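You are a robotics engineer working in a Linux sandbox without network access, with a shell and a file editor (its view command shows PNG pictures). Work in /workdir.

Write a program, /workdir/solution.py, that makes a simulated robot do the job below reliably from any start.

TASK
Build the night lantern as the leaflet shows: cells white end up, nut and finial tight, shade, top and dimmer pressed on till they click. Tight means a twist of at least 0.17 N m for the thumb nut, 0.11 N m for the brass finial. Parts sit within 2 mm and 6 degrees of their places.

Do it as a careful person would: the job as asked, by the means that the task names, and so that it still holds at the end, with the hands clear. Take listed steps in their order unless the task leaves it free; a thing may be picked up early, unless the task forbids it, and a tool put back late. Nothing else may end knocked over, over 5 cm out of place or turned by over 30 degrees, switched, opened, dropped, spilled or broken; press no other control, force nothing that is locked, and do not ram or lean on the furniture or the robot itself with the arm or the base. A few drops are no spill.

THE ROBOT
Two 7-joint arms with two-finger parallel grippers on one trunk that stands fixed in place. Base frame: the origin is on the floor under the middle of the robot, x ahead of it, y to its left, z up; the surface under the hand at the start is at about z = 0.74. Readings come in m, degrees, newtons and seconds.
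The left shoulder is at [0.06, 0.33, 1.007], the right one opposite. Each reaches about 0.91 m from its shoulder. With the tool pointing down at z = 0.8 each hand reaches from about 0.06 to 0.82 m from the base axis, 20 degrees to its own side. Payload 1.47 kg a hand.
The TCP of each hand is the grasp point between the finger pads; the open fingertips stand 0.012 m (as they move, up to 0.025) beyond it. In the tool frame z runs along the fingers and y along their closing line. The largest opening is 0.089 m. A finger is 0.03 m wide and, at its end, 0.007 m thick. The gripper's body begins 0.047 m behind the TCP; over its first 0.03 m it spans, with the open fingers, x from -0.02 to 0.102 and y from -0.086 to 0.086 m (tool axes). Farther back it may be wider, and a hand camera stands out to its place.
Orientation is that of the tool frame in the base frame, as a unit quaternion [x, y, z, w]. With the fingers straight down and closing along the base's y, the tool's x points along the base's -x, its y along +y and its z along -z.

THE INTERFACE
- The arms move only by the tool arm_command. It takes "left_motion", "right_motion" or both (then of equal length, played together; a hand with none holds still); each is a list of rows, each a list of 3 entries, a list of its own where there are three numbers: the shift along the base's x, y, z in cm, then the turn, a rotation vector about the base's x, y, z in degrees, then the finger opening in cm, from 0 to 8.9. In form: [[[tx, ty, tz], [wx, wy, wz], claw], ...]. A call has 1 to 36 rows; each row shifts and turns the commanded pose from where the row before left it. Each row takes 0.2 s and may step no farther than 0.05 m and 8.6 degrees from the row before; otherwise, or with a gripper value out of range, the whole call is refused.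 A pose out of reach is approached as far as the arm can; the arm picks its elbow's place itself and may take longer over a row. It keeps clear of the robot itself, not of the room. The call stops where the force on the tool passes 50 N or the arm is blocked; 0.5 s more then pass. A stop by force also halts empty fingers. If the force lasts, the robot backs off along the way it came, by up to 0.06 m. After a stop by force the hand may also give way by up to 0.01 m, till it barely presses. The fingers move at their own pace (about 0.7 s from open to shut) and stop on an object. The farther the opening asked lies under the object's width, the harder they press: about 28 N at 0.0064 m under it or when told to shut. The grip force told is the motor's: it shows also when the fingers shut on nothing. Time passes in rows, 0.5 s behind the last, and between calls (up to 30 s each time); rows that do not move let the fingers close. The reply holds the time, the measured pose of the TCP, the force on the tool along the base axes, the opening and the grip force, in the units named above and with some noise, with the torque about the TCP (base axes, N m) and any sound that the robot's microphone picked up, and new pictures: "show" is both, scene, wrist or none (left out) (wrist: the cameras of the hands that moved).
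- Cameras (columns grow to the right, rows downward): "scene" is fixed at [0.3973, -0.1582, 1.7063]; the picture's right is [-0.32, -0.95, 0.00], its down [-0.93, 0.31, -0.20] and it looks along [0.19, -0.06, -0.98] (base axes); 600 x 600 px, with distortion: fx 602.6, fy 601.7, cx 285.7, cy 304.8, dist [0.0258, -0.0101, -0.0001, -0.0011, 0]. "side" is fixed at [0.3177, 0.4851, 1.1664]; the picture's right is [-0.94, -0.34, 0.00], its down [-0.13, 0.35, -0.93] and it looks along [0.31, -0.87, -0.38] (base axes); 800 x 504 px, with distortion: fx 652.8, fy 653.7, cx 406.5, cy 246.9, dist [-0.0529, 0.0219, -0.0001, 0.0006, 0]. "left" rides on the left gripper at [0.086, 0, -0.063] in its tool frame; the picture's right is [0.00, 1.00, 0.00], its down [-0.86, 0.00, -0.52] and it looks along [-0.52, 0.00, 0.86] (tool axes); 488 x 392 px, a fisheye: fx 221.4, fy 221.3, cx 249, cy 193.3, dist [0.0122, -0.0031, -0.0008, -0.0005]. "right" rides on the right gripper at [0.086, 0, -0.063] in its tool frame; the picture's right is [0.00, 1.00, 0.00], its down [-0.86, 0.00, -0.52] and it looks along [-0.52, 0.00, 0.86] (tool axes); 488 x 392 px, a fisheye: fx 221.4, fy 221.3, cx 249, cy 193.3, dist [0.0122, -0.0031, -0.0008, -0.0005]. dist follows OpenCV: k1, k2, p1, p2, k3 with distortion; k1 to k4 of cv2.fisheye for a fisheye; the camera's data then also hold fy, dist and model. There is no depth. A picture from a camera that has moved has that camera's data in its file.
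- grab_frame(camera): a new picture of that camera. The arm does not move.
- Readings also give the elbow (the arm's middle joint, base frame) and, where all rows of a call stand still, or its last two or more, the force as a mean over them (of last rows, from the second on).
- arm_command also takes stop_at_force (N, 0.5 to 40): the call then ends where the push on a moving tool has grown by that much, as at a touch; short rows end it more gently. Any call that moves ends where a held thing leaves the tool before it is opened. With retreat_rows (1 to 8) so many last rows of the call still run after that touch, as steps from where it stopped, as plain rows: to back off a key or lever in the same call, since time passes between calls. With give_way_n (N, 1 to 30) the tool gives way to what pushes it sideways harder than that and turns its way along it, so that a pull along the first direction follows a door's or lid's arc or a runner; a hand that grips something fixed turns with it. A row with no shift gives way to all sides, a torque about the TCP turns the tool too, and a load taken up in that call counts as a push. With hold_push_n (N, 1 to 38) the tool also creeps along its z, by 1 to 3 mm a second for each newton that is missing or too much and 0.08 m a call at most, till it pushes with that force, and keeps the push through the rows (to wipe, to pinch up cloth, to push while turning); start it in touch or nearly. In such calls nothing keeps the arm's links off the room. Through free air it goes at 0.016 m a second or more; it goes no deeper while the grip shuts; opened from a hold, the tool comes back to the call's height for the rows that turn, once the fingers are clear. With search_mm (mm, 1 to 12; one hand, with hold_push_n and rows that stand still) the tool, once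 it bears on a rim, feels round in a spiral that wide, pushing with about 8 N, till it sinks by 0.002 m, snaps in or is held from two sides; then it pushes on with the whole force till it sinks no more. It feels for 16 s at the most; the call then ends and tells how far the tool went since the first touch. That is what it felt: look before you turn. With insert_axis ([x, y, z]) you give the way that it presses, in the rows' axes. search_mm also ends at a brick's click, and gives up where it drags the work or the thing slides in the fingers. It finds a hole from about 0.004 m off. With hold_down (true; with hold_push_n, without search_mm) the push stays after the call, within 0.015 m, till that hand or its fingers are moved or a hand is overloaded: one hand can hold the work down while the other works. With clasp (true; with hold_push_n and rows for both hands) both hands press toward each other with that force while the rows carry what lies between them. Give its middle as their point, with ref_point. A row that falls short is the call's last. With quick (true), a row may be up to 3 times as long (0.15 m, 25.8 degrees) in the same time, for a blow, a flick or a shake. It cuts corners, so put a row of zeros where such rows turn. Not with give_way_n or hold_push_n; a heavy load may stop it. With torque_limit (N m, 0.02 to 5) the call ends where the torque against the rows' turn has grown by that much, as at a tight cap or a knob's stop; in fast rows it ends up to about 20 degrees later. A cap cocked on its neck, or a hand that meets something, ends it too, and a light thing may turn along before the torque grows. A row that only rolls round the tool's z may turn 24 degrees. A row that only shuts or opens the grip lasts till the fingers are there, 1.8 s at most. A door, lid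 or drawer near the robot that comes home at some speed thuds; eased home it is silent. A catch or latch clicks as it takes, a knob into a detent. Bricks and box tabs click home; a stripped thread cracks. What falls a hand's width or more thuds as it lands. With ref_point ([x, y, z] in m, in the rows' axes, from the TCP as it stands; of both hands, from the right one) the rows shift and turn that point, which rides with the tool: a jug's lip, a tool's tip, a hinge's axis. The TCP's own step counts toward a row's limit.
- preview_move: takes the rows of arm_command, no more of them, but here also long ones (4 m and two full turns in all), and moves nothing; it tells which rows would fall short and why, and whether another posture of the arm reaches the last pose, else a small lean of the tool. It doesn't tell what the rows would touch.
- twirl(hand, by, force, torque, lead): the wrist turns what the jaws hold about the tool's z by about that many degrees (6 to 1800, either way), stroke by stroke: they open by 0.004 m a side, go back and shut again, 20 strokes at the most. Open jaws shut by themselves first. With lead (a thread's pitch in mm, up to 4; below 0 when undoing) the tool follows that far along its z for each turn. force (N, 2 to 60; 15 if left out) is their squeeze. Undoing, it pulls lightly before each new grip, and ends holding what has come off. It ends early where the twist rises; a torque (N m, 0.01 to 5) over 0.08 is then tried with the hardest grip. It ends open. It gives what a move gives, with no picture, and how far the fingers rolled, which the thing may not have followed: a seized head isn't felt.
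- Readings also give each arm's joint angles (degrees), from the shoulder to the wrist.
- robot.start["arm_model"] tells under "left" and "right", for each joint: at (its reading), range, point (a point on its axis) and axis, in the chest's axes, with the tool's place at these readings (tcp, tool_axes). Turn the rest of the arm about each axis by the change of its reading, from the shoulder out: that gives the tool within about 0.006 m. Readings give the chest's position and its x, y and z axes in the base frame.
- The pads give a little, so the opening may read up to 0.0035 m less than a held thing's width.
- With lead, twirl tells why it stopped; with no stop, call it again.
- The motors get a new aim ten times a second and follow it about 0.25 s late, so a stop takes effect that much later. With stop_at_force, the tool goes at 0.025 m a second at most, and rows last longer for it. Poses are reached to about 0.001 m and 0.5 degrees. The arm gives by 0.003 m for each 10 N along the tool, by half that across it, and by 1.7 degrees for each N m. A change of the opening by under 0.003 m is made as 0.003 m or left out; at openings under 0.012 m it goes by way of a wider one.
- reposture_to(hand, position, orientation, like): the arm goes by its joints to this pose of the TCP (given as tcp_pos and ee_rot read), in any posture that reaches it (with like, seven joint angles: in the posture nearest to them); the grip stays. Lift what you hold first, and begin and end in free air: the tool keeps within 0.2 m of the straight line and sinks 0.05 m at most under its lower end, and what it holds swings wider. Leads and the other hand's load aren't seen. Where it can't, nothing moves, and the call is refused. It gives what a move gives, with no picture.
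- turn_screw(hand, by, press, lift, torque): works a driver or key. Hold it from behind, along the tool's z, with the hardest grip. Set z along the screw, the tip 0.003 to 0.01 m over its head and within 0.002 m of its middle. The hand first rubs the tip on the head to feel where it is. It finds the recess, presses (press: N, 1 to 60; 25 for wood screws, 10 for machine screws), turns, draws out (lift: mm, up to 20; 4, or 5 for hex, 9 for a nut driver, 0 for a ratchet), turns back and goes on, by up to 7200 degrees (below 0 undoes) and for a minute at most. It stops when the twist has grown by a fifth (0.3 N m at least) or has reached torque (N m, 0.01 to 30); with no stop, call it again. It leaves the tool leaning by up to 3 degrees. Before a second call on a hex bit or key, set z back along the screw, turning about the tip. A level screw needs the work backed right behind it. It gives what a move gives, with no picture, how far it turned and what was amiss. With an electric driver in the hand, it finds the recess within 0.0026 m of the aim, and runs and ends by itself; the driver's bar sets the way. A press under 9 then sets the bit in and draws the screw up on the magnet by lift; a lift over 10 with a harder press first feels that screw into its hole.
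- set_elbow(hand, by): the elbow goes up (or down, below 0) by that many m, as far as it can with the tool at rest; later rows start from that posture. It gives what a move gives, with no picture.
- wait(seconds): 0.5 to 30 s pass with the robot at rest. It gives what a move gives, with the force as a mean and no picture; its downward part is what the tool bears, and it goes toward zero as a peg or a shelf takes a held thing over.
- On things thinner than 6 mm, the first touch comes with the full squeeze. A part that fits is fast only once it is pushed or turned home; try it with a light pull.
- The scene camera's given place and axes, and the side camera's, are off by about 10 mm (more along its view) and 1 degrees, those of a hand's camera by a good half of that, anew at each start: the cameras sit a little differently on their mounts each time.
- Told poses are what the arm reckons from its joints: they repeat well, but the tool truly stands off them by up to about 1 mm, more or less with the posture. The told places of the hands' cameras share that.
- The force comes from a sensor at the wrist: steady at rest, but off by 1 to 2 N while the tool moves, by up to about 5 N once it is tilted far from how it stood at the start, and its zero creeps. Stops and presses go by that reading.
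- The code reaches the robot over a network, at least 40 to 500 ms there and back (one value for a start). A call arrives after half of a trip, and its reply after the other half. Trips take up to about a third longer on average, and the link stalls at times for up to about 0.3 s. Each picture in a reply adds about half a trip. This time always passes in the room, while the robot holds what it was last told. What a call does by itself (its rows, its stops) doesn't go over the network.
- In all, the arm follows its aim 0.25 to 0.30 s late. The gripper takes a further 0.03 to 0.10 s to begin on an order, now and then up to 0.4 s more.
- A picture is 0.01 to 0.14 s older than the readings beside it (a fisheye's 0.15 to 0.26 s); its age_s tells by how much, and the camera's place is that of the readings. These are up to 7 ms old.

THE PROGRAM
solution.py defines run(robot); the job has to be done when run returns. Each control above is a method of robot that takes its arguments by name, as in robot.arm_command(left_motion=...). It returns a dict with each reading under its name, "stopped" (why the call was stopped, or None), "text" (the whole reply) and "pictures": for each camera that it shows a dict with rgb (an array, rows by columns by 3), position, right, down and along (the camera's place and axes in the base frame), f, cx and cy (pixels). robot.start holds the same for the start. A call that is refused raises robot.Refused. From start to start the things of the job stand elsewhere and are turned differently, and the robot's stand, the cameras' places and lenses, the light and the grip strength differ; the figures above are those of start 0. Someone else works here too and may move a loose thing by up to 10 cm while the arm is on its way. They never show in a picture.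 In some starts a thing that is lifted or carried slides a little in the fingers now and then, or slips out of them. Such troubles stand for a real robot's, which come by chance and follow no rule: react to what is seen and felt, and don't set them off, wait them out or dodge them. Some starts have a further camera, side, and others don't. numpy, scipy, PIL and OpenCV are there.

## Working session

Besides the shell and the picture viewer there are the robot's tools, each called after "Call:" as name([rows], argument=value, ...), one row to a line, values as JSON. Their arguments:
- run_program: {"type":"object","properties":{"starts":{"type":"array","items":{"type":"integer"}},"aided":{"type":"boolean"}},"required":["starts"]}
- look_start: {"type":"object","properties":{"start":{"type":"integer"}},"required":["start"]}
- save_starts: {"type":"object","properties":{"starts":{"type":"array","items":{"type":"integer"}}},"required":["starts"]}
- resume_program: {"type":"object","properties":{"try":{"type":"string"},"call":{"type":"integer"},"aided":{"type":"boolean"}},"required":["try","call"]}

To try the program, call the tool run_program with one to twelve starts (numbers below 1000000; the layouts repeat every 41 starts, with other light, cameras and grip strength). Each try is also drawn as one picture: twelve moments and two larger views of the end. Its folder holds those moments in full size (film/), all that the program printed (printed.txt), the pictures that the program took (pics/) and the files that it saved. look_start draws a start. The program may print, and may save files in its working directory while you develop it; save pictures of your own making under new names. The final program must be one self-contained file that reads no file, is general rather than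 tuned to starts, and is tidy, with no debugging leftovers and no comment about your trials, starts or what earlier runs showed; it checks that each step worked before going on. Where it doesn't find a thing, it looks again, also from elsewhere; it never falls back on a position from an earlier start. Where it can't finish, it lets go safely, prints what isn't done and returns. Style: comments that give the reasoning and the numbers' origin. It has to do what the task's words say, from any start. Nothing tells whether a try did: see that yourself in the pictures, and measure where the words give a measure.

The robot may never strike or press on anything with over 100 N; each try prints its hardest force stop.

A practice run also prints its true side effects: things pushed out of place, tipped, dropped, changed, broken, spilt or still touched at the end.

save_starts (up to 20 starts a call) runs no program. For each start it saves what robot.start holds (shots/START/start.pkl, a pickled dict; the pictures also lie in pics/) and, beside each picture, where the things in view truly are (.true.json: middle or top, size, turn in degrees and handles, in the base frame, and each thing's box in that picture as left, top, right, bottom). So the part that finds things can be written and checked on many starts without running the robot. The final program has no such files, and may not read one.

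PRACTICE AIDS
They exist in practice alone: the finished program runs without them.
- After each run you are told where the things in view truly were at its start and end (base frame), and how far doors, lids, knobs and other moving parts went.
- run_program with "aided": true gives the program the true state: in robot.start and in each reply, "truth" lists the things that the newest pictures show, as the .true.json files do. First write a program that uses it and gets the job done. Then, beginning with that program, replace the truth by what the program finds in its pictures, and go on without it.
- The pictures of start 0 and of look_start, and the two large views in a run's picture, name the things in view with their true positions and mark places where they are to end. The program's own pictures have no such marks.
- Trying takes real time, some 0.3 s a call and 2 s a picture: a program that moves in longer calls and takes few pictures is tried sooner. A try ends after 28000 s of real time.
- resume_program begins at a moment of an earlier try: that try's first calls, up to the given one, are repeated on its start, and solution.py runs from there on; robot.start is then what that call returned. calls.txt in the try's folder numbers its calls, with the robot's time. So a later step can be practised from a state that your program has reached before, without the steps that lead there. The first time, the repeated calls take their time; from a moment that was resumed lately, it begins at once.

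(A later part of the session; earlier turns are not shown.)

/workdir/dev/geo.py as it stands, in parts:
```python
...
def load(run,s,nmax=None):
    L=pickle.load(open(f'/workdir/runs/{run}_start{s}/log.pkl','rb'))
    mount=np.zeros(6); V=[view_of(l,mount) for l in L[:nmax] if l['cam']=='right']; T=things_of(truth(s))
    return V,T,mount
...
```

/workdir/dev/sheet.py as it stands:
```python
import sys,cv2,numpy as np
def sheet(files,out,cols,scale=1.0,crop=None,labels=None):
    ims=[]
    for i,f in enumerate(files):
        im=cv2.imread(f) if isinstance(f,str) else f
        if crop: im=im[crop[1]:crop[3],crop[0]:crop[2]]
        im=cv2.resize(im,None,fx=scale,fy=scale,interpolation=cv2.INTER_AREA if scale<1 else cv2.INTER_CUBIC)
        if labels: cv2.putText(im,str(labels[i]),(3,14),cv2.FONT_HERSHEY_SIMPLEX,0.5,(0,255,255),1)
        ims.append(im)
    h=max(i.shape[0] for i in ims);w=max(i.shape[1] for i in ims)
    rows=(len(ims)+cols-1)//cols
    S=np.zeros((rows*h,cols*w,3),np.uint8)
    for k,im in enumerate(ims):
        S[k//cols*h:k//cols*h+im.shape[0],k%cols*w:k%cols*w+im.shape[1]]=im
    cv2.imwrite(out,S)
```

```bash
cd /workdir; cat > dev/short.sh <<'EOF'
sed -e 's/stopped in row \([0-9]*\) (right hand): the force on the tool changed by as much as was asked; the /TOUCH/; s/stopped in row [0-9]* (right hand): it sank and bears again, or is held from two sides; the co/SANK/; s/the right tool went since the first touch://; s/  */ /g; s/lantern //g' $1
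EOF
sh dev/short.sh runs/010_start16/printed.txt | cut -c1-260 | head -165
```

```text
rms 0.29692317407805785 [ 5.34 -2.85 -12.92 -1.6 2.69 6.11]
rms 0.30059407881802125 [ 5.24 -3.04 -12.97 -1.99 2.9 6.2 ]
foot [ 457.9 -243.41 739.92] 81.15412380423705
cell call 25
 look 75 345 0.012 0.012 [ 0.52 -0.48 0. ] 0.3759525716304779
 mech - vision [ 0.15 -0.09 -0. ]
 grip 43 t 69.4 part [-84.8 252.81 0.08] F [-0.1 -0.6 0.6] M [0.06, 0.01, -0.01] w 14.3 23.1 []
 in hand xy [-0.93 0.45 -0. ] 0.3361102044582367 load [ 6.82 -0. 58.91]
 foot seen [0.06 0.14 0. ] 0.39403594797307795
 hover 52 t 86.2 part [-12.13 1.63 38.26] F [-0.2 -0.2 -0.3] M [0.02, -0.03, 0.0] w 14.3 22.9 []
 enter 53 t 88.8 part [-11.72 1.82 29.37] F [ 0.5 -0.3 -0.2] M [0.08, -0.02, -0.01] w 14.3 22.5 []
 down 55 t 91.9 part [-11.22 2.02 16.27] F [ 0.5 -0.5 0.5] M [0.01, -0.07, 0.0] w 14.3 22.8 TOUCH []
 push4 56 t 93.8 part [-11.09 2.07 16.2 ] F [ 0. -1.1 4.3] M [-0.06, -0.11, -0.01] w 14.3 23.0 []
 open 58 t 96.0 part [-11.86 1.69 14.66] F [-0.2 -0.5 -0.1] M [0.07, -0.04, 0.0] w 22.3 0.1 []
 truth [('foot', [0.458, -0.243, 0.783], [0.74, 0.827], 0, 81.0), ('green cell', [0.445, -0.241, 0.781], [0.756, 0.806], 0, 104.0)]
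cell call 60
 look 195 285 0.012 0.012 [0.39 0.53 0. ] 0.3956529200077057
 mech - vision [-0.26 0.03 -0. ]
 grip 77 t 122.1 part [-43.27 105.9 0.08] F [-0.2 -0.2 0.4] M [0.02, -0.02, -0.01] w 14.3 23.7 []
 in hand xy [-0.82 0.2 0. ] 0.40059998631477356 load [-7.27 -0. 59.11]
 foot seen [-0.05 -0.08 0. ] 0.36091631123992174
 hover 87 t 141.1 part [ 4.35 -11.45 38.15] F [-0.2 -0.4 -0.3] M [0.04, -0.03, 0.0] w 14.3 23.2 []
 enter 88 t 143.7 part [ 4.32 -10.68 29.77] F [-0.4 -0.3 0. ] M [0.04, -0.05, -0.01] w 14.3 23.5 []
 down 90 t 146.6 part [ 4.52 -10.98 15.87] F [-0.2 0. 0.7] M [0.02, 0.03, -0.01] w 14.3 23.4 TOUCH []
 push4 91 t 148.5 part [ 4.72 -11.08 15.87] F [-0.8 0. 2.8] M [0.04, 0.05, -0.01] w 14.3 23.2 []
 open 93 t 150.6 part [ 4.62 -11.18 14.17] F [ 0. -0.5 0.1] M [0.07, 0.02, -0.01] w 22.3 0.0 []
 truth [('foot', [0.458, -0.243, 0.783], [0.74, 0.827], 0, 81.0), ('green cell', [0.445, -0.241, 0.781], [0.756, 0.806], 0, 104.0), ('green cell', [0.462, -0.255, 0.781], [0.756, 0.806], 0, -52.0)]
cell call 95
 look 135 45 0.012 0.012 [ 0.35 0.12 -0. ] 0.35423293709754944
 mech - vision [ 0.18 -0.17 0. ]
 grip 112 t 177.2 part [ 5.26 134.88 0.08] F [ 0. -0.2 -0.1] M [0.01, 0.02, 0.0] w 14.3 22.7 []
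 in hand xy [-1.34 -0.17 0. ] 0.27613845467567444 load [-6.9 -0. 59.09]
 foot seen [-0.05 -0.05 0. ] 0.3547656900996848
 hover 121 t 194.4 part [ 8.09 9.19 38.18] F [-0.4 -0.6 0.1] M [0.08, -0.05, 0.0] w 14.3 22.3 []
 enter 122 t 197.0 part [ 7.68 9.6 30.18] F [-0.1 -0.4 -0.1] M [0.04, -0.02, 0.0] w 14.3 23.6 []
 down 124 t 200.1 part [ 7.49 9.09 15.78] F [-0.1 -0.5 0.9] M [0.06, -0.02, -0.01] w 14.3 22.4 TOUCH []
 push4 125 t 202.0 part [ 7.64 8.93 15.79] F [-0.8 -0.4 3.2] M [0.03, 0.02, -0.01] w 14.3 22.1 []
 open 127 t 204.0 part [ 7.55 9.12 13.59] F [ 0.2 -0.4 0.4] M [0.05, 0.04, -0.01] w 22.3 0.0 []
 truth [('foot', [0.458, -0.243, 0.783], [0.74, 0.827], 0, 81.0), ('green cell', [0.445, -0.241, 0.781], [0.756, 0.806], 0, 104.0), ('green cell', [0.462, -0.255, 0.781], [0.756, 0.806], 0, -52.0), ('green cell', [0.465, -0.234, 0.781], [0.756, 0.806], 0, -67.
barrel call 129
 look 105 15 0.012 0.012 [-0.11 -0.3 0. ] 0.4561766982078552
 mech - vision [-0.27 -0.36 0. ]
 grip 146 t 227.0 part [199.7 164.35 0.08] F [ 0.1 -0.1 0.2] M [0.01, 0.0, -0.02] w 53.6 21.9 []
 in hand xy [-0.29 0.73 -0. ] 0.39248916506767273 load [-0.25 -0. 54.1 ]
 foot seen [0.22 0.05 0. ] 0.276010107304861
 hover 155 t 244.1 part [-0.03 -0.31 38.08] F [ 0.1 -0.1 0.4] M [0.0, 0.02, -0.01] w 53.6 21.5 []
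 enter 156 t 246.7 part [ 0.17 0.09 30.28] F [-0.1 -0.5 0. ] M [0.06, -0.02, -0.01] w 53.6 22.2 []
 down 158 t 249.8 part [ 0.07 0.09 16.18] F [-0.1 -0.5 0.2] M [0.05, 0.02, -0.01] w 53.6 21.8 TOUCH []
 push4 159 t 251.7 part [ 0.07 0.09 16.18] F [-1. -0.4 3.2] M [0.04, 0.06, 0.0] w 53.6 22.6 []
 open 161 t 253.8 part [ 0.07 0.29 14.18] F [ 0.1 -0.4 0.3] M [0.05, 0.02, -0.01] w 61.7 0.0 []
 truth [('foot', [0.458, -0.243, 0.783], [0.74, 0.827], 0, 81.0), ('battery barrel', [0.458, -0.243, 0.782], [0.756, 0.808], 0, -96.0)]
dimmer call 163
 look 75 345 0.012 0.012 [-0.74 -0.26 0. ] 0.3858078718185425
 mech - vision [-0.17 0.09 0. ]
 grip 180 t 276.1 part [182.15 -9.02 0.08] F [ 0. -0.2 0.6] M [0.01, 0.0, -0.01] w 16.7 22.3 []
 in hand xy [ 0.08 1.02 -0. ] 0.26142215728759766 load [-4.52 0. 28.8 ]
 foot seen [ 0.03 -0.18 0. ] 0.3445011562914053
 hover 189 t 294.1 part [43.19 -7.18 25.29] F [-0.1 -0.4 0.2] M [0.05, -0.01, -0.01] w 16.7 21.8 []
 enter 190 t 296.0 part [42.94 -6.89 22.98] F [-0.3 -0.3 0.8] M [0.04, 0.0, -0.01] w 16.7 21.8 TOUCH []
 search 192 t 300.9 part [42.59 -6.38 17.69] F [-0.4 -0.3 1.3] M [0.04, -0.02, -0.01] w 16.7 21.4 SANK [' [-0.0004, 0.0006, -0.0053]']
 push6 194 t 303.8 part [42.89 -6.18 17.49] F [-2.1 0. 5.6] M [0.03, 0.05, -0.01] w 16.7 21.4 []
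 push10 195 t 305.7 part [42.89 -6.28 17.39] F [-3.9 0.3 9.8] M [0.05, 0.09, -0.01] w 16.7 21.4 []
 push14 196 t 307.6 part [43.13 -6.42 17. ] F [-5.5 0.7 14. ] M [0.05, 0.15, 0.0] w 16.4 21.9 []
 push18 197 t 309.5 part [43.73 -6.32 14.3 ] F [-6.2 0.9 17.2] M [0.06, 0.25, 0.02] w 16.4 21.5 ['heard: snap']
 open 199 t 312.0 part [43.91 -6.34 14.18] F [-0.2 -0.3 0.2] M [0.03, -0.03, -0.01] w 24.8 0.1 []
 truth [('foot', [0.458, -0.243, 0.783], [0.74, 0.827], 0, 81.0), ('dimmer cap', [0.501, -0.25, 0.764], [0.756, 0.771], 0, -27.0)]
collar call 201
 look 75 345 0.012 0.012 [ 0.31 -0.69 0. ] 0.4617672860622406
 mech - vision [ 0.2 -0.24 0. ]
 grip 219 t 336.6 part [-106.59 334.1 0.08] F [-0.2 -0.2 0.5] M [0.01, -0.03, -0.02] w 60.1 21.4 []
 in hand xy [-0.44 0.27 0. ] 0.4173562526702881 load [-0.03 -0. 22.6 ]
 foot seen [ 0.2 -0.02 0. ] 0.2860763519912
 hover 228 t 353.1 part [ 0.1 -0.05 71.08] F [ 0.1 -0.2 0. ] M [0.01, 0.02, -0.02] w 60.1 22.4 []
 enter 229 t 355.8 part [ 0.2 0.05 62.88] F [-0.2 -0.3 0.2] M [0.04, -0.03, -0.01] w 60.1 21.8 []
 down 231 t 360.3 part [-0.3 0.45 20.98] F [-0.4 -0.1 0. ] M [0.01, -0.05, -0.01] w 60.1 22.0 []
 open 233 t 362.4 part [-0.1 0.45 21.18] F [-0.4 -0.2 0.5] M [0.02, -0.06, -0.01] w 67.9 0.1 []
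 truth [('foot', [0.458, -0.243, 0.783], [0.74, 0.827], 0, 81.0), ('brass collar', [0.458, -0.243, 0.762], [0.756, 0.768], 0, 174.0)]
plate call 235
 look 105 15 0.012 0.012 [ 0.53 -0.42 0. ] 0.35071951150894165
 mech - vision [-0.28 -0.3 0. ]
 grip 252 t 385.6 part [ 89.63 259.32 0.08] F [-0.1 -0.4 0.3] M [0.03, -0.03, -0.01] w 53.6 21.9 []
 in hand xy [-0.49 0.44 -0. ] 0.3444976806640625 load [ 0.26 0. 24.3 ]
 foot seen [-0.15 -0.07 0. ] 0.2942177624315829
 hover 261 t 402.3 part [-0.28 -0.29 89.68] F [ 0. -0.5 0.2] M [0.06, 0.0, -0.01] w 53.6 22.0 []
 enter 262 t 404.9 part [ 0.02 0.11 81.98] F [-0.3 -0.4 0.2] M [0.05, -0.06, -0.01] w 53.6 21.7 []
 down 264 t 408.0 part [ 0.42 -0.09 68.58] F [-0.2 -0.3 0.5] M [0.03, -0.06, -0.02] w 53.6 22.2 TOUCH []
 push4 265 t 409.9 part [ 0.63 -0.13 68.58] F [-1.4 -0.1 3.1] M [0.02, -0.06, -0.03] w 53.6 22.0 []
 open 267 t 412.0 part [ 0.53 -0.03 66.08] F [-0.2 -0.3 0.6] M [0.03, -0.03, -0.02] w 61.7 0.1 []
 truth [('foot', [0.458, -0.243, 0.783], [0.74, 0.827], 0, 81.0), ('light plate', [0.459, -0.244, 0.815], [0.808, 0.822], 0, -101.0)]
nut call 269
 look 105 15 0.012 0.012 [ 0.46 -0.1 0. ] 0.2725026607513428
 mech - vision [-0.29 -0.3 -0. ]
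 grip 287 t 436.9 part [118.24 48.81 0.08] F [-0.3 0.3 0.3] M [-0.04, -0.05, -0.02] w 23.2 16.0 []
 in hand xy [-0.2 0.91 0. ] 0.2920985817909241 load [ 0.38 -0. 32.8 ]
 foot seen [ 0.13 -0.25 0. ] 0.35194108081629955
 hover 296 t 454.6 part [ 0.21 -0.23 90.39] F [-0.3 0. 0. ] M [0.01, -0.04, -0.01] w 23.2 16.3 []
 enter 297 t 456.9 part [ 0.11 0.77 86.29] F [-0.3 0.1 0.9] M [0.04, -0.01, -0.02] w 23.2 16.9 TOUCH []
 push 299 t 459.6 part [-0.26 0.73 83.08] F [-3.4 2.2 3.8] M [0.05, 0.01, 0.0] w 23.2 16.9 []
 twirl 300 t 478.4 part [-0.55 1.05 82.19] F [-0.5 0.1 0.1] M [-0.01, -0.07, -0.03] w 35.3 0.1 ['fingers rolled: 360.0', 'strokes: 3']
 truth [([0.458, -0.244, 0.783], [0.74, 0.827], 0, 81.0), ([0.458, -0.244, 0.83], [0.822, 0.838], 0, -137.0)]
 twirl 302 t 505.4 part [-1.03 -0.03 81.49] F [-0.5 -0.1 0.2] M [0.01, -0.07, -0.02] w 35.3 0.1 ['fingers rolled: 360.0', 'strokes: 3']
 truth [([0.458, -0.244, 0.783], [0.74, 0.827], 0, 81.0), ([0.458, -0.244, 0.829], [0.821, 0.837], 0, -137.0)]
 twirl 304 t 533.4 part [-1.06 0.72 80.49] F [-0.6 0. 0.3] M [-0.01, -0.08, -0.01] w 35.3 0.1 ['fingers rolled: 360.0', 'strokes: 3']
 truth [([0.458, -0.244, 0.783], [0.74, 0.827], 0, 80.0), ([0.458, -0.244, 0.828], [0.82, 0.836], 0, -137.0)]
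 twirl 306 t 560.9 part [-0.99 -0.59 79.38] F [-0.3 0.1 0. ] M [-0.03, -0.04, -0.02] w 35.3 0.0 ['fingers rolled: 360.0', 'strokes: 3']
 truth [([0.458, -0.244, 0.783], [0.74, 0.827], 0, 80.0), ([0.458, -0.244, 0.827], [0.819, 0.835], 0, -114.0)]
 twirl 308 t 589.1 part [-0.92 -0.46 78.38] F [-0.2 0.2 0. ] M [-0.04, -0.02, -0.02] w 35.3 0.1 ['fingers rolled: 360.0', 'strokes: 3']
 truth [([0.457, -0.244, 0.783], [0.74, 0.827], 0, 80.0), ([0.457, -0.244, 0.826], [0.818, 0.834], 0, -114.0)]
 twirl 310 t 616.6 part [-1.14 -0.8 76.98] F [-0.5 0.1 0.3] M [-0.03, -0.06, -0.02] w 35.3 0.0 ['fingers rolled: 360.0', 'strokes: 3']
 truth [([0.457, -0.244, 0.783], [0.74, 0.827], 0, 80.0), ([0.457, -0.244, 0.825], [0.817, 0.833], 0, -114.0)]
 twirl 312 t 639.7 part [-0.23 0.02 76.69] F [-0.5 0.2 0.2] M [-0.04, -0.08, -0.02] w 35.3 0.1 the twist at the wrist rose to the torque asked for ['fingers rolled: 50.0', 'strokes: 2', 'stopped: the twist at the wrist rose to the torque asked for']
 truth [([0.457, -0.244, 0.783], [0.74, 0.827], 0, 80.0), ([0.457, -0.244, 0.825], [0.817, 0.833], 0, -153.0)]
 open 315 t 643.1 part [-0.33 0.12 76.69] F [-0.6 0.1 0.2] M [-0.03, -0.08, -0.02] w 32.5 0.0 []
 truth [('foot', [0.457, -0.244, 0.783], [0.74, 0.827], 0, 80.0), ('thumb nut', [0.457, -0.244, 0.825], [0.817, 0.833], 0, -153.0)]
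filter call 317
 look 105 15 0.012 0.012 [ 0.31 -0.35 0. ] 0.4834674298763275
 mech - vision [ 0.03 -0.57 -0. ]
 grip 336 t 671.9 part [242.45 84.42 0.08] F [-0.5 0.1 0.2] M [-0.01, -0.06, -0.01] w 37.2 21.8 []
 in hand xy [-0.74 0.79 -0. ] 0.33792415261268616 load [ 0.24 -0. 40.1 ]
 foot seen [-0.76 -0.44 0. ] 0.31043441389452153
 hover 345 t 689.3 part [-0.22 -0.01 85.18] F [-0.5 0.1 0.3] M [-0.03, -0.07, -0.02] w 37.2 21.7 []
 enter 346 t 691.9 part [ 0.08 0.09 77.08] F [-0.5 0.1 0.3] M [-0.01, -0.09, -0.02] w 37.2 22.2 []
 push4 348 t 694.8 part [ 0.68 0.29 77.08] F [-1. 0.2 3.1] M [-0.04, -0.04, -0.02] w 37.2 22.0 []
 open 350 t 696.9 part [ 0.78 -0.01 74.78] F [-0.6 0.2 0.6] M [-0.04, -0.09, -0.02] w 45.3 0.1 []
 truth [('foot', [0.457, -0.244, 0.783], [0.74, 0.827], 0, 80.0), ('amber filter', [0.458, -0.244, 0.834], [0.817, 0.851], 0, 14.0)]
shade call 352
 look 105 15 0.012 0.012 [ 0.95 0.22 -0. ] 0.5143898725509644
 mech - vision [0.23 0.15 0. ]
 grip 370 t 722.9 part [-113.29 -97.28 0.08] F [-0.5 0.1 0.7] M [-0.03, -0.08, -0.02] w 48.7 24.4 []
 in hand xy [-0.96 0.79 0. ] 0.4279329180717468 load [ 0.16 0. 59.3 ]
 foot seen [-0.21 0.08 0. ] 0.2929610522269042
 hover 380 t 743.1 part [ 0.23 0.01 84.98] F [-0.6 0. 0.2] M [-0.03, -0.09, -0.02] w 48.7 25.0 []
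 enter 381 t 746.0 part [ 0.31 0.39 78.68] F [-0.6 0.2 1.1] M [-0.01, -0.09, -0.02] w 48.7 24.3 TOUCH []
 down 383 t 748.3 part [ 0.93 0.51 78.48] F [-0.6 0. 1.2] M [0.02, -0.07, -0.02] w 48.7 25.0 TOUCH []
 push6 384 t 750.2 part [ 1.04 0.47 78.39] F [-0.5 0.6 6.4] M [0.05, -0.08, -0.02] w 48.7 24.7 []
 push10 385 t 752.0 part [ 1.24 0.57 78.29] F [-1.8 0.4 10.7] M [0.09, 0.01, -0.02] w 48.7 24.5 []
 push14 386 t 754.0 part [ 1.74 0.67 78.29] F [-3.6 1. 15. ] M [0.08, 0.06, -0.01] w 48.7 24.9 []
 push18 387 t 755.8 part [ 0.99 0.94 76.68] F [-7.3 2.1 18.6] M [0.1, 0.09, 0.04] w 48.7 24.8 ['heard: snap']
 open 389 t 758.3 part [ 0.99 0.84 76.68] F [-0.5 -0.1 0.3] M [0.01, -0.07, -0.02] w 56.7 0.0 []
 truth [('foot', [0.457, -0.244, 0.783], [0.74, 0.827], 0, 80.0), ('shade', [0.458, -0.244, 0.843], [0.817, 0.869], 0, 16.0)]
top call 391
 look 105 15 0.012 0.012 [ 0.44 -0.38 0. ] 0.4212730824947357
 mech - vision [ 0.05 -0.28 0. ]
 grip 409 t 784.7 part [ 98.73 157.23 0.08] F [-0.9 -0.2 2.9] M [0.05, -0.1, -0.02] w 49.6 19.6 []
 in hand xy [-0.64 0.41 -0. ] 0.3308030962944031 load [ 0.29 -0. 29.7 ]
 foot seen [0.41 0.05 0. ] 0.3377308267172611
 hover 419 t 805.8 part [ -0.02 -0.05 131.08] F [-0.4 -0.1 0.1] M [0.0, -0.06, -0.02] w 49.6 19.2 []
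 enter 420 t 808.7 part [ 0.47 0.11 124.18] F [-0.1 -0.1 0.7] M [0.03, -0.01, -0.01] w 49.6 19.0 TOUCH []
 down 422 t 810.9 part [ 0.57 0.11 124.18] F [-0.6 -0.2 0.7] M [0.03, -0.04, -0.01] w 49.6 19.4 TOUCH []
 push6 423 t 812.8 part [ 0.66 0.07 123.88] F [-1.6 1.2 6.4] M [0.1, 0.02, -0.02] w 49.6 19.7 []
 push10 424 t 814.7 part [ 0.78 0.03 123.69] F [-1.4 0.7 9.9] M [0.05, 0.01, -0.02] w 49.6 19.4 []
 push14 425 t 816.6 part [ 0.42 0.68 122.69] F [-4.7 1.4 13.3] M [0.06, 0.07, -0.02] w 49.6 19.4 ['heard: snap']
 open 427 t 819.1 part [ 0.27 0.71 122.68] F [-0.4 -0.1 -0.1] M [-0.02, -0.06, -0.02] w 58.3 0.0 []
 truth [('foot', [0.458, -0.244, 0.783], [0.74, 0.827], 0, 80.0), ('top', [0.458, -0.244, 0.876], [0.863, 0.889], 0, 158.0)]
finial call 429
 look 105 15 0.012 0.012 [0.51 0.46 0. ] 0.5088003277778625
 mech - vision [0.4 0.24 0. ]
 grip 446 t 842.8 part [224.57 -85.04 0.08] F [-0.7 0. 0.1] M [-0.01, -0.08, -0.03] w 24.8 22.0 []
 in hand xy [-1.32 0.67 -0. ] 0.32099661231040955 load [ 0.07 0. 37.7 ]
 foot seen [-0.05 -0.31 0. ] 0.37766762101859375
 hover 455 t 861.6 part [ -0.24 0.09 150.88] F [-0.5 -0.3 -0.2] M [0.03, -0.07, -0.02] w 24.8 22.1 []
 enter 456 t 863.5 part [ 0.44 0.9 147.38] F [1. 1.4 0. ] M [0.1, -0.09, -0.02] w 24.8 22.0 TOUCH []
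 push 458 t 866.2 part [ 0.43 0.88 147.38] F [0.6 1.9 2.3] M [0.11, -0.06, -0.02] w 24.8 21.4 []
 twirl 459 t 885.0 part [ 0.37 0.4 146.28] F [-0.5 -0.2 0.1] M [0.0, -0.08, -0.01] w 37.5 0.0 ['fingers rolled: 360.0', 'strokes: 3']
 truth [([0.458, -0.244, 0.783], [0.74, 0.827], 0, 80.0), ([0.458, -0.244, 0.9], [0.886, 0.914], 0, 8.0)]
```

```bash
cd /workdir; sh dev/short.sh runs/010_start18/printed.txt | grep -v "^ open\|^ grip\|^ hover\|^ look" | cut -c1-200 | head -90
```

```text
rms 0.2894454129224589 [ 4.11 5.43 5.76 3.51 -1.39 3.75]
rms 0.30607306211243573 [ 4.13 5.36 5.86 3.6 -1.71 3.72]
foot [ 577.69 -162.83 739.98] -91.25410975374646
cell call 25
 mech - vision [-0.41 0.21 0. ]
 in hand xy [-0.7 0.24 0. ] 0.34339070320129395 load [-6.88 0. 59.2 ]
 foot seen [0.06 0.25 0. ] 0.34976018958924887
 enter 52 t 94.4 part [11.87 -0.37 33.93] F [-0.7 -0.3 -0.1] M [-0.01, 0.0, 0.01] w 14.4 23.6 TOUCH []
 search 54 t 100.6 part [11.88 -0.27 15.92] F [-0.1 -0.3 0.4] M [0.05, -0.01, 0.01] w 14.4 23.5 SANK [' [-0.0001, 0.0, -0.0182]']
 push4 56 t 103.7 part [11.97 -0.15 15.83] F [-1.6 -0.5 4. ] M [0.05, 0.06, 0.01] w 14.4 23.9 []
 truth [('foot', [0.577, -0.163, 0.783], [0.74, 0.827], 0, -92.0), ('green cell', [0.59, -0.164, 0.781], [0.756, 0.806], 0, -110.0)]
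cell call 60
 mech - vision [-0.59 0.33 0. ]
 in hand xy [-0.46 0.44 0. ] 0.2607855796813965 load [-7.14 0. 59.29]
 foot seen [-0.04 0. 0. ] 0.3115136586783225
 enter 88 t 153.0 part [-5.76 10.55 33.91] F [-0.5 -0.6 -0.2] M [0.03, -0.01, 0.0] w 14.4 23.2 TOUCH []
 search 90 t 159.7 part [-5.67 10.04 16.15] F [-0.4 0.2 0.2] M [0.02, -0.04, 0.0] w 14.4 23.1 SANK [' [0.0001, -0.0001, -0.0184]']
 push4 92 t 162.8 part [-5.57 10.04 16.05] F [-1.7 -0.2 3.9] M [0.02, 0.06, -0.02] w 14.4 23.0 []
 truth [('foot', [0.577, -0.163, 0.783], [0.74, 0.827], 0, -92.0), ('green cell', [0.59, -0.164, 0.781], [0.756, 0.806], 0, -110.0), ('green cell', [0.572, -0.153, 0.781], [0.756, 0.806], 0, -78.0)]
cell call 96
 mech - vision [0.19 0.13 0. ]
 in hand xy [ 0.24 -0. -0. ] 0.29403263330459595 load [-7.09 0. 59.11]
 foot seen [0.1 0.06 0. ] 0.312980100812806
 enter 123 t 214.9 part [ -6.45 -10.31 30.51] F [ 0.2 0. -0.3] M [-0.01, 0.02, 0.0] w 14.4 23.2 []
 down 125 t 218.3 part [ -6.34 -10.11 15.91] F [-0.6 0.1 0.3] M [0.02, -0.03, 0.01] w 14.4 23.3 TOUCH []
 push4 126 t 220.3 part [ -5.94 -10.15 15.92] F [-1.6 -0.1 3.8] M [0.03, 0.04, 0.01] w 14.4 23.6 []
 truth [('foot', [0.577, -0.163, 0.783], [0.74, 0.827], 0, -92.0), ('green cell', [0.59, -0.164, 0.781], [0.756, 0.806], 0, -110.0), ('green cell', [0.572, -0.153, 0.781], [0.756, 0.806], 0, -78.0), (
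barrel call 130
 mech - vision [-0.2 -0.64 0. ]
 in hand xy [-0.08 0.25 0. ] 0.3565715253353119 load [ 0.1 -0. 54.3]
 foot seen [-0.01 -0.16 0. ] 0.22308071268464622
 enter 157 t 271.4 part [ 0.11 -0.41 29.52] F [ 0.3 -0.2 -0.3] M [0.03, 0.05, 0.01] w 53.2 21.9 []
 down 159 t 274.6 part [-0.11 -0.01 16.12] F [0.4 0.1 0.4] M [-0.01, 0.13, 0.01] w 53.2 21.7 TOUCH []
 push4 160 t 276.6 part [ 0.1 0.01 16.12] F [-1.5 -0.2 3.9] M [0.02, 0.11, 0.02] w 53.2 22.1 []
 truth [('foot', [0.577, -0.163, 0.783], [0.74, 0.827], 0, -92.0), ('battery barrel', [0.578, -0.163, 0.782], [0.756, 0.808], 0, -155.0)]
dimmer call 164
 mech - vision [-0.33 0.1 0. ]
 in hand xy [-0.37 0.2 -0. ] 0.27795353531837463 load [-5.1 -0. 29.21]
 foot seen [ 0.19 -0. 0. ] 0.289680430755533
 enter 192 t 325.5 part [-43.84 1.57 17.3 ] F [ 0.3 -0.3 -0.1] M [0.05, 0.05, 0.0] w 16.7 21.7 []
 push6 194 t 328.6 part [-43.28 1.73 17.11] F [-2.7 -0.3 6.5] M [0.03, 0.1, 0.0] w 16.7 21.7 []
 push10 195 t 330.6 part [-43.28 1.63 17.01] F [-5.4 -0.3 11.9] M [0.04, 0.12, 0.01] w 16.7 21.9 []
 push14 196 t 332.6 part [-43.17 1.73 16.93] F [-4.5 -1. 13.4] M [0.06, 0.1, 0.0] w 16.7 21.6 []
 push18 197 t 334.5 part [-42.01 1.14 12.64] F [-3.1 0.5 14.1] M [0.08, 0.06, 0.04] w 16.7 21.2 ['heard: snap']
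 truth [('foot', [0.577, -0.163, 0.783], [0.74, 0.827], 0, -92.0), ('dimmer cap', [0.535, -0.162, 0.764], [0.756, 0.771], 0, -156.0)]
collar call 201
 mech - vision [-0.17 -0.15 0. ]
 in hand xy [-0.44 -0.15 0. ] 0.39233118295669556 load [ 0.26 0. 22.8 ]
 foot seen [ 0.12 -0.01 0. ] 0.23626519600918064
 enter 230 t 392.6 part [-0.16 0.55 63.02] F [ 0.4 -0.1 -0.2] M [0.04, 0.07, 0.0] w 59.7 22.0 []
 down 232 t 397.5 part [-0.26 -0.15 20.72] F [ 0.4 -0.2 0.1] M [0.05, 0.06, 0.0] w 59.7 21.9 []
 truth [('foot', [0.577, -0.163, 0.783], [0.74, 0.827], 0, -92.0), ('brass collar', [0.578, -0.163, 0.762], [0.756, 0.768], 0, -17.0)]
plate call 236
 mech - vision [0.16 0.34 0. ]
 in hand xy [-0.46 0.6 -0. ] 0.3237292468547821 load [ 0.14 0. 23.8 ]
 foot seen [-0.02 -0.13 0. ] 0.24584585936102538
 enter 264 t 454.7 part [-0.09 0.21 81.72] F [-0.2 -0.3 0. ] M [0.06, -0.02, 0.0] w 51.7 16.4 []
 down 266 t 457.8 part [ 0.05 -0.03 67.92] F [ 0. -0.3 0.9] M [0.08, 0.05, 0.0] w 51.7 16.9 TOUCH []
 push4 267 t 459.8 part [ 0.09 0.01 67.82] F [-0.7 -0.3 3.2] M [0.13, 0.07, 0.01] w 51.7 16.6 []
 truth [('foot', [0.578, -0.163, 0.783], [0.74, 0.827], 0, -92.0), ('light plate', [0.578, -0.163, 0.815], [0.808, 0.822], 0, 95.0)]
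nut call 271
 mech - vision [-0.44 0.25 -0. ]
 in hand xy [-0.25 -0.01 0. ] 0.2807583510875702 load [ 0.61 0. 32.8 ]
 foot seen [0.33 0.21 0. ] 0.3014041904009815
 enter 299 t 510.7 part [-0.23 -0.35 83.62] F [-0.1 -0.3 0.3] M [0.11, 0.07, 0.0] w 23.2 16.5 TOUCH []
 push 301 t 513.6 part [-0.03 -0.25 82.72] F [-1. -0.1 2.6] M [0.07, 0.02, -0.01] w 23.2 16.9 []
 twirl 302 t 532.4 part [-0.81 -0.31 81.72] F [ 0. -0.2 0. ] M [0.06, 0.02, -0.01] w 35.2 0.0 ['fingers rolled: 360.0', 'strokes: 3']
 truth [([0.577, -0.163, 0.783], [0.74, 0.827], 0, -92.0), ([0.577, -0.163, 0.83], [0.822, 0.838], 0, 88.0)]
 twirl 304 t 560.5 part [-1.93 -0.63 79.82] F [ 0.1 -0.2 0.2] M [0.07, 0.03, 0.0] w 35.2 0.1 ['fingers rolled: 360.0', 'strokes: 3']
 truth [([0.577, -0.163, 0.783], [0.74, 0.827], 0, -92.0), ([0.577, -0.163, 0.829], [0.821, 0.837], 0, 88.0)]
 twirl 306 t 588.0 part [-2.13 -0.49 79.03] F [0. 0.2 0.2] M [0.01, 0.01, -0.01] w 35.2 0.1 ['fingers rolled: 360.0', 'strokes: 3']
 truth [([0.577, -0.163, 0.783], [0.74, 0.827], 0, -92.0), ([0.577, -0.163, 0.828], [0.82, 0.836], 0, 87.0)]
 twirl 308 t 616.4 part [-1.76 -0.7 77.63] F [-0.2 -0.2 0.4] M [0.07, -0.02, -0.01] w 35.2 0.0 ['fingers rolled: 360.0', 'strokes: 3']
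 truth [([0.577, -0.163, 0.783], [0.74, 0.827], 0, -92.0), ([0.577, -0.163, 0.827], [0.819, 0.835], 0, 87.0)]
 twirl 310 t 643.9 part [-1.7 -0.89 76.63] F [ 0. -0.4 0. ] M [0.09, 0.01, -0.01] w 35.2 0.1 ['fingers rolled: 360.0', 'strokes: 3']
 truth [([0.577, -0.163, 0.783], [0.74, 0.827], 0, -92.0), ([0.577, -0.163, 0.826], [0.818, 0.834], 0, 87.0)]
 twirl 312 t 672.0 part [-1.83 -0.8 75.13] F [ 0. -0.2 -0.4] M [0.07, 0.03, -0.01] w 35.2 0.0 ['fingers rolled: 360.0', 'strokes: 3']
 truth [([0.577, -0.163, 0.783], [0.74, 0.827], 0, -92.0), ([0.577, -0.163, 0.825], [0.817, 0.833], 0, 87.0)]
 twirl 314 t 708.8 part [-0.63 0.71 74.32] F [0.3 0. 0.2] M [0.03, 0.05, -0.01] w 35.2 0.1 the twist at the wrist rose to the torque asked for ['fingers rolled: 203.0', 'strokes: 4', 'stopped: the twi
 truth [([0.576, -0.161, 0.783], [0.74, 0.827], 0, -174.0), ([0.576, -0.161, 0.825], [0.817, 0.833], 0, -101.0)]
 truth [('foot', [0.576, -0.161, 0.783], [0.74, 0.827], 0, -174.0), ('thumb nut', [0.576, -0.161, 0.825], [0.817, 0.833], 0, -101.0)]
filter call 319
 mech - vision [-0.17 -0.13 -0. ]
 in hand xy [-0.12 0.16 0. ] 0.3390131890773773 load [ 0.14 -0. 40.6 ]
 foot seen [0.33 0.21 0. ] 0.19368962948286955
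 enter 347 t 763.9 part [-0.01 0.05 81.72] F [ 0.3 -0.2 0.7] M [0.06, 0.07, 0.0] w 36.9 16.0 TOUCH []
 search 349 t 776.8 part [-3.31 2.09 76.62] F [ 0.7 -0.4 0.8] M [0.07, 0.05, 0.0] w 36.5 16.0 SANK [' [-0.0037, 0.0018, -0.005]']
 push4 351 t 779.8 part [-3.11 2.06 76.62] F [-0.7 -0.2 3.8] M [0.09, 0.14, 0.01] w 36.5 15.5 []
 truth [('foot', [0.576, -0.161, 0.783], [0.74, 0.827], 0, -174.0), ('amber filter', [0.576, -0.161, 0.834], [0.817, 0.851], 0, -83.0)]
shade call 355
```

```bash
cd /workdir; sh dev/short.sh runs/010_start11/printed.txt | grep -v "^ open\|^ grip\|^ hover\|^ look" | cut -c1-200 | head -130
```

```text
rms 0.2911993972124296 [-0.08 1.81 0.86 -4.69 -0.71 10.1 ]
rms 0.30828186387922496 [-0.06 1.85 1.09 -3.85 -1.1 10.63]
foot [ 604.23 -107. 740.03] -78.03644326876059
cell call 25
 mech - vision [-0.08 -0.3 0. ]
 in hand xy [-0.37 -0.19 -0. ] 0.3153753876686096 load [-7.13 -0. 58.83]
 foot seen [0.07 0.17 0. ] 0.3609576016896329
 enter 52 t 85.9 part [11.95 2.47 29.82] F [ 0. -0.7 0.2] M [0.07, -0.02, 0.0] w 14.4 17.3 []
 down 54 t 88.7 part [12.25 2.37 16.22] F [ 0.3 -0.3 0.4] M [0.05, -0.03, 0.0] w 14.4 17.6 TOUCH []
 push4 55 t 90.5 part [12.33 2.36 16.14] F [-1.3 -0.5 3.7] M [0.02, 0.05, 0.0] w 14.4 17.9 []
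 truth [('foot', [0.603, -0.107, 0.783], [0.74, 0.827], 0, -78.0), ('green cell', [0.615, -0.104, 0.781], [0.756, 0.806], 0, -23.0)]
cell call 59
 mech - vision [-0.13 -0.53 0. ]
 in hand xy [ 0.01 -0.09 0. ] 0.36254164576530457 load [ 6.76 -0. 59.09]
 foot seen [-0.28 -0.16 0. ] 0.3249919914790137
 enter 87 t 132.6 part [-8.01 8.91 34.05] F [-0.4 -0.2 -0.4] M [0.04, -0.07, 0.0] w 14.4 16.1 TOUCH []
 search 89 t 153.5 part [-8.49 7. 15.96] F [-4.2 1.1 4. ] M [0.02, 0.1, -0.03] w 14.4 16.5 [' [0.0001, -0.0016, -0.0001]']
 push4 91 t 156.1 part [-8.13 7.26 15.97] F [-4.3 1.2 4.1] M [0.04, 0.08, -0.02] w 14.4 16.4 []
 truth [('foot', [0.603, -0.109, 0.783], [0.74, 0.827], 0, -77.0), ('green cell', [0.615, -0.105, 0.781], [0.756, 0.806], 0, -22.0), ('green cell', [0.595, -0.1, 0.781], [0.756, 0.806], 0, -74.0)]
cell call 95
 mech - vision [-0.24 -0.14 0. ]
 in hand xy [-0.3 0.58 -0. ] 0.33223047852516174 load [-7.01 -0. 58.82]
 foot seen [-0.23 -1.15 0. ] 0.33084316551685333
 enter 123 t 205.8 part [ -3.62 -11.49 29.85] F [-0.2 -0.5 -0.2] M [0.08, -0.03, 0.01] w 14.4 16.7 []
 down 125 t 208.7 part [ -3.41 -10.92 16.16] F [-0.2 -0.5 0.8] M [0.09, -0.06, 0.01] w 14.4 17.0 TOUCH []
 push4 126 t 210.5 part [ -3.3 -10.82 16.07] F [-0.9 -0.6 2.7] M [0.09, -0.03, 0.01] w 14.4 16.5 []
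 truth [('foot', [0.603, -0.109, 0.783], [0.74, 0.827], 0, -77.0), ('green cell', [0.615, -0.105, 0.781], [0.756, 0.806], 0, -22.0), ('green cell', [0.595, -0.1, 0.781], [0.756, 0.806], 0, -74.0), ('g
barrel call 130
 mech - vision [-0.22 -0.09 0. ]
 in hand xy [-0.03 0.4 0. ] 0.3498398959636688 load [-0.14 -0. 53.8 ]
 foot seen [-0.23 0.19 0. ] 0.24265856368500582
 enter 157 t 256.9 part [-0.38 -0.2 29.67] F [ 0. -0.4 -0.2] M [0.08, 0.0, 0.01] w 53.2 25.0 []
 down 159 t 259.9 part [-0.4 -0.2 15.87] F [-0.6 -0.7 0.7] M [0.15, -0.04, 0.02] w 53.2 25.3 TOUCH []
 push4 160 t 261.7 part [-0.32 -0.09 15.87] F [-2.1 -1.2 3.6] M [0.18, 0.02, 0.03] w 53.2 25.6 []
 truth [('foot', [0.603, -0.109, 0.783], [0.74, 0.827], 0, -77.0), ('battery barrel', [0.603, -0.108, 0.782], [0.756, 0.808], 0, -153.0)]
dimmer call 164
 mech - vision [-0.57 -0.52 -0. ]
 in hand xy [-0.89 0.93 -0. ] -0.02294451743364334 load [-4.96 0. 29.11]
 foot seen [0.33 0.11 0. ] 0.3248266046562059
 enter 193 t 307.9 part [-42.78 -10.42 17.46] F [0. 0. 0.1] M [0.0, 0.0, 0.01] w 9.1 0.1 []
 push6 195 t 310.5 part [-42.68 -10.32 12.16] F [-3.4 -0.6 6.4] M [0.07, 0.03, 0.02] w 9.1 0.1 []
 push10 196 t 312.3 part [-42.62 -10.32 12.17] F [-5.2 -0.8 10.2] M [0.06, 0.08, 0.02] w 9.1 0.2 []
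 push14 197 t 314.1 part [-42.62 -10.32 12.17] F [-7.3 -1.2 14.3] M [0.07, 0.11, 0.02] w 9.1 0.1 []
 push18 198 t 315.9 part [-42.63 -10.26 12.17] F [-9.2 -1.4 18.2] M [0.05, 0.17, 0.03] w 9.1 0.0 []
 push22 199 t 317.7 part [-42.63 -10.36 12.07] F [-11.2 -1.5 22.3] M [0.03, 0.2, 0.05] w 9.1 0.3 []
 push26 200 t 319.5 part [-42.63 -10.36 12.07] F [-13.1 -2.1 26.2] M [0.07, 0.26, 0.03] w 9.1 0.9 []
 push30 201 t 321.3 part [-42.64 -10.4 12.07] F [-15.4 -2.2 30.2] M [0.08, 0.25, 0.05] w 9.1 1.0 []
 truth [('foot', [0.603, -0.109, 0.783], [0.74, 0.827], 0, -77.0)]
collar call 205
 mech - vision [-0.19 -0.29 -0. ]
 in hand xy [-1.13 0.22 0. ] 0.37172308564186096 load [-0.08 0. 22.8 ]
 foot seen [-0.05 -0.14 0. ] 0.24348159625269328
 enter 234 t 375.2 part [-0.21 0.4 62.87] F [-0.4 -0.2 -0.2] M [0.03, -0.07, 0.01] w 60.0 26.0 []
 down 236 t 379.6 part [ 0.18 -0.16 21.37] F [-0.3 -0.3 -0.2] M [0.06, -0.06, 0.01] w 60.0 25.8 []
 truth [('foot', [0.603, -0.109, 0.783], [0.74, 0.827], 0, -77.0), ('brass collar', [0.603, -0.108, 0.762], [0.756, 0.768], 0, -72.0)]
plate call 240
 mech - vision [-0.08 0.13 0. ]
 in hand xy [-1.14 -0.11 -0. ] 0.34193289279937744 load [ 0.02 -0. 24.1 ]
 foot seen [-0.21 -0.06 0. ] 0.25659120012594344
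 enter 268 t 427.4 part [-0.03 0.03 81.97] F [ 0.1 -0.2 -0.8] M [0.03, 0.02, 0.0] w 53.2 22.9 []
 down 270 t 430.5 part [-0.08 0.09 67.67] F [-0.3 -0.5 0.6] M [0.06, -0.04, 0.0] w 53.2 22.5 TOUCH []
 push4 271 t 432.3 part [ 0.22 0.09 67.67] F [-1.6 -0.6 3.8] M [0.04, -0.04, 0.0] w 53.2 22.9 []
 truth [('foot', [0.603, -0.109, 0.783], [0.74, 0.827], 0, -77.0), ('light plate', [0.603, -0.108, 0.815], [0.808, 0.822], 0, -125.0)]
nut call 275
 mech - vision [-0.49 -0.2 0. ]
 in hand xy [-0.33 0.14 0. ] 0.3175830841064453 load [ 0.51 -0. 32.8 ]
 foot seen [0.24 0.14 0. ] 0.3303005394260668
 enter 303 t 476.2 part [ 0.22 -0.5 85.47] F [-0.6 -0.7 -0.1] M [0.04, -0.04, 0.0] w 24.7 24.8 TOUCH []
 push 305 t 478.6 part [ 0.21 -0.43 85.37] F [-2.2 -0.9 3.1] M [0.02, 0.0, 0.0] w 24.7 24.8 []
 twirl 306 t 497.4 part [-0.18 -0.59 81.97] F [ 0.1 -0.2 0. ] M [0.04, 0.02, 0.0] w 37.6 0.0 ['fingers rolled: 360.0', 'strokes: 3']
 truth [([0.603, -0.108, 0.783], [0.74, 0.827], 0, -77.0), ([0.603, -0.108, 0.83], [0.822, 0.838], 0, -80.0)]
 twirl 308 t 525.5 part [-0.6 -0.71 81.27] F [ 0.1 -0.3 -0.2] M [0.05, 0.01, 0.01] w 37.6 0.0 ['fingers rolled: 360.0', 'strokes: 3']
 truth [([0.603, -0.108, 0.783], [0.74, 0.827], 0, -77.0), ([0.603, -0.108, 0.829], [0.821, 0.837], 0, -81.0)]
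 twirl 310 t 553.8 part [-0.68 -1. 80.77] F [ 0. -0.2 -0.2] M [0.04, 0.0, 0.0] w 37.6 0.0 ['fingers rolled: 360.0', 'strokes: 3']
 truth [([0.603, -0.109, 0.783], [0.74, 0.827], 0, -77.0), ([0.603, -0.109, 0.828], [0.82, 0.836], 0, -82.0)]
 twirl 312 t 582.0 part [-0.92 -0.98 79.37] F [-0.2 -0.2 -0.2] M [0.03, -0.02, 0.0] w 37.2 0.1 ['fingers rolled: 360.0', 'strokes: 3']
 truth [([0.603, -0.109, 0.783], [0.74, 0.827], 0, -77.0), ([0.603, -0.109, 0.827], [0.819, 0.835], 0, -83.0)]
 twirl 314 t 609.9 part [-0.36 -0.14 79.07] F [-0.1 -0.3 -0.5] M [0.05, -0.02, 0.0] w 36.5 0.0 ['fingers rolled: 360.0', 'strokes: 3']
 truth [([0.603, -0.109, 0.783], [0.74, 0.827], 0, -77.0), ([0.603, -0.109, 0.826], [0.818, 0.834], 0, -91.0)]
 twirl 316 t 637.4 part [-0.78 -1.01 78.17] F [ 0. -0.1 -0.2] M [0.03, 0.0, 0.0] w 35.7 0.1 ['fingers rolled: 360.0', 'strokes: 3']
 truth [([0.603, -0.109, 0.783], [0.74, 0.827], 0, -77.0), ([0.603, -0.109, 0.825], [0.817, 0.833], 0, -92.0)]
 twirl 318 t 662.4 part [-0.76 -1.28 78.07] F [ 0.2 -0.4 -0.4] M [0.07, 0.05, 0.0] w 35.7 0.0 the twist at the wrist rose to the torque asked for ['fingers rolled: 61.0', 'strokes: 2', 'stopped: the t
 truth [([0.603, -0.109, 0.783], [0.74, 0.827], 0, -77.0), ([0.603, -0.109, 0.825], [0.817, 0.833], 0, -144.0)]
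 truth [('foot', [0.603, -0.109, 0.783], [0.74, 0.827], 0, -77.0), ('thumb nut', [0.603, -0.109, 0.825], [0.817, 0.833], 0, -144.0)]
filter call 323
 mech - vision [ 0.02 -0.02 0. ]
 in hand xy [-0.61 0.34 -0. ] 0.35417240858078003 load [ 0.04 -0. 40. ]
 foot seen [-0.37 -0.29 0. ] 0.3104752179492137
 enter 351 t 708.5 part [ 0.63 0.28 77.27] F [ 0. -0.5 -0.3] M [0.08, 0.0, 0.01] w 36.5 20.3 []
 push4 353 t 711.1 part [-0.29 0.29 67.27] F [1. 0.1 2.4] M [0.1, -0.06, 0.01] w 36.5 20.3 []
 truth [('foot', [0.603, -0.109, 0.783], [0.74, 0.827], 0, -77.0), ('amber filter', [0.602, -0.108, 0.834], [0.817, 0.851], 0, -145.0)]
shade call 357
 mech - vision [-0.16 -0.01 0. ]
 in hand xy [-0.63 0.21 0. ] 0.40199506282806396 load [ 0.69 0. 59.1 ]
 foot seen [0.07 0.28 0. ] 0.2778873550988402
 enter 387 t 761.3 part [ 0.06 0.15 77.97] F [-0.4 -0.7 1.7] M [0.06, 0.02, 0.01] w 48.6 24.8 []
 push6 389 t 763.9 part [ 0.38 0.17 77.87] F [-1.1 -0.8 5.2] M [0.07, 0.05, 0.01] w 48.6 25.3 []
 push10 390 t 765.7 part [ 0.88 -0.03 77.77] F [-3.4 -1.2 10.3] M [0.07, 0.09, 0.01] w 48.6 25.4 []
 push14 391 t 767.5 part [ 1.31 0.15 77.67] F [-2.4 -0.9 13.2] M [0.11, 0.02, 0.01] w 48.6 25.5 []
 push18 392 t 769.3 part [ 0.59 -0.07 76.47] F [-6.1 -1.8 17.2] M [0.09, 0.13, 0.0] w 48.6 25.7 ['heard: snap']
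 truth [('foot', [0.603, -0.109, 0.783], [0.74, 0.827], 0, -77.0), ('shade', [0.603, -0.108, 0.843], [0.817, 0.869], 0, -155.0)]
top call 396
 mech - vision [-0.58 0.19 -0. ]
 in hand xy [-0.79 0.16 -0. ] 0.3098638951778412 load [ 0.18 0. 29.2 ]
 foot seen [0.17 0.05 0. ] 0.3151019265925562
 enter 425 t 817.2 part [ 0.09 -0.17 128.47] F [ 0. -0.6 0.3] M [0.08, 0.01, 0.0] w 49.0 24.8 TOUCH []
 search 427 t 823.8 part [ -0.54 -0.59 128.47] F [0.6 1. 0.7] M [0.0, -0.01, 0.0] w 49.0 25.1 SANK [' [-0.0005, -0.0009, 0.0001]']
 enter 430 t 827.5 part [ -0.23 -0.85 128.37] F [ 0.1 -0.1 0.4] M [0.02, 0.01, 0.01] w 49.0 25.1 TOUCH []
 search 432 t 841.9 part [ -0.72 -0.69 128.37] F [1.9 1.3 0.3] M [0.02, -0.05, -0.01] w 49.0 25.0 SANK [' [-0.0006, 0.0, 0.0001]']
 enter 435 t 845.1 part [ -0.48 -0.9 131.57] F [ 0.2 0.6 -1.1] M [0.05, -0.01, -0.01] w 49.0 25.2 TOUCH []
 search 437 t 863.5 part [ -0.51 0.44 128.27] F [ 0.7 -2.6 2.8] M [-0.02, -0.03, 0.0] w 49.0 25.1 [' [-0.0005, 0.0014, -0.0001]']
 down 440 t 866.5 part [ -0.5 0.48 128.37] F [ 1.5 -2.1 0.1] M [-0.03, -0.05, 0.0] w 49.0 24.7 TOUCH []
 push6 441 t 868.2 part [ -0.18 0.68 128.27] F [-0.1 -3.9 4.9] M [-0.08, -0.01, 0.01] w 49.0 25.2 []
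 push10 442 t 870.1 part [ 0.18 0.8 127.97] F [-1.7 -4.3 9.5] M [-0.05, 0.05, 0.01] w 49.0 25.2 []
 push14 443 t 871.9 part [ 0.08 -0. 127.07] F [-4.1 -4.3 13.2] M [-0.09, 0.08, 0.01] w 49.0 25.1 ['heard: snap']
 truth [('foot', [0.603, -0.108, 0.783], [0.74, 0.827], 0, -78.0), ('top', [0.603, -0.108, 0.876], [0.863, 0.889], 0, 157.0)]
finial call 447
Traceback (most recent call last):
 File "solution.py", line 842, in run
 try: job(robot)
 ~~~^^^^^^^
 File "solution.py", line 897, in job
 arm.travel(p+UP*(t.shape.height-tips+0.025),ax); look(n+' above')
 ~~~~~~~~~~^^^^^^^^^^^^^^^^^^^^^^^^^^^^^^^^^^^^^
 File "solution.py", line 759, in travel
 raise Trouble(f"the {self.hand} hand has no room at {position.round(3)}")
<run_path>.Trouble: the right hand has no room at [ 0.54 -0.43 0.82]
```

```bash
cd /workdir; cat > dev/tagsheet.py <<'EOF'
import sys; sys.path.insert(0,'/workdir/dev')
from common import *
run=sys.argv[1]; pats=sys.argv[2].split(',')
st,log=pickle.load(open(f'/workdir/runs/{run}/log.pkl','rb')); tags=pickle.load(open(f'/workdir/runs/{run}/tags.pkl','rb'))
ims=[];lab=[]
for t,i in tags:
    if any(t.startswith(p) for p in pats):
        im=log[i-1][2]['pictures']['right']['rgb'][90:370,110:390,::-1]
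        ims.append(((im/255.)**0.6*255).astype(np.uint8)); lab.append(f'{i} {t}')
sheet(ims,'/workdir/view/a.png',int(sys.argv[3]) if len(sys.argv)>3 else 6,1.1,labels=lab)
EOF
python3 dev/tagsheet.py 010_start11 "dimmer grip,dimmer held,dimmer stack,filter held,filter stack,filter hover,filter enter,filter seated,top held,top stack,top hover,top seated"; grep -A3 "^dimmer" runs/010_start11/printed.txt | cut -c1-200
```

```text
dimmer call 164
   look 270 180 0.012 0.012 [ 0.41 -0.15  0.  ] 0.2859326899051666
   mech - vision [-0.57 -0.52 -0.  ]
    grip 182 t 286.2 part [ -9.84 -97.56  -0.03] F [ 0.1 -0.2  0.1] M [0.01, 0.01, 0.0] w 9.1 0.1  []
```

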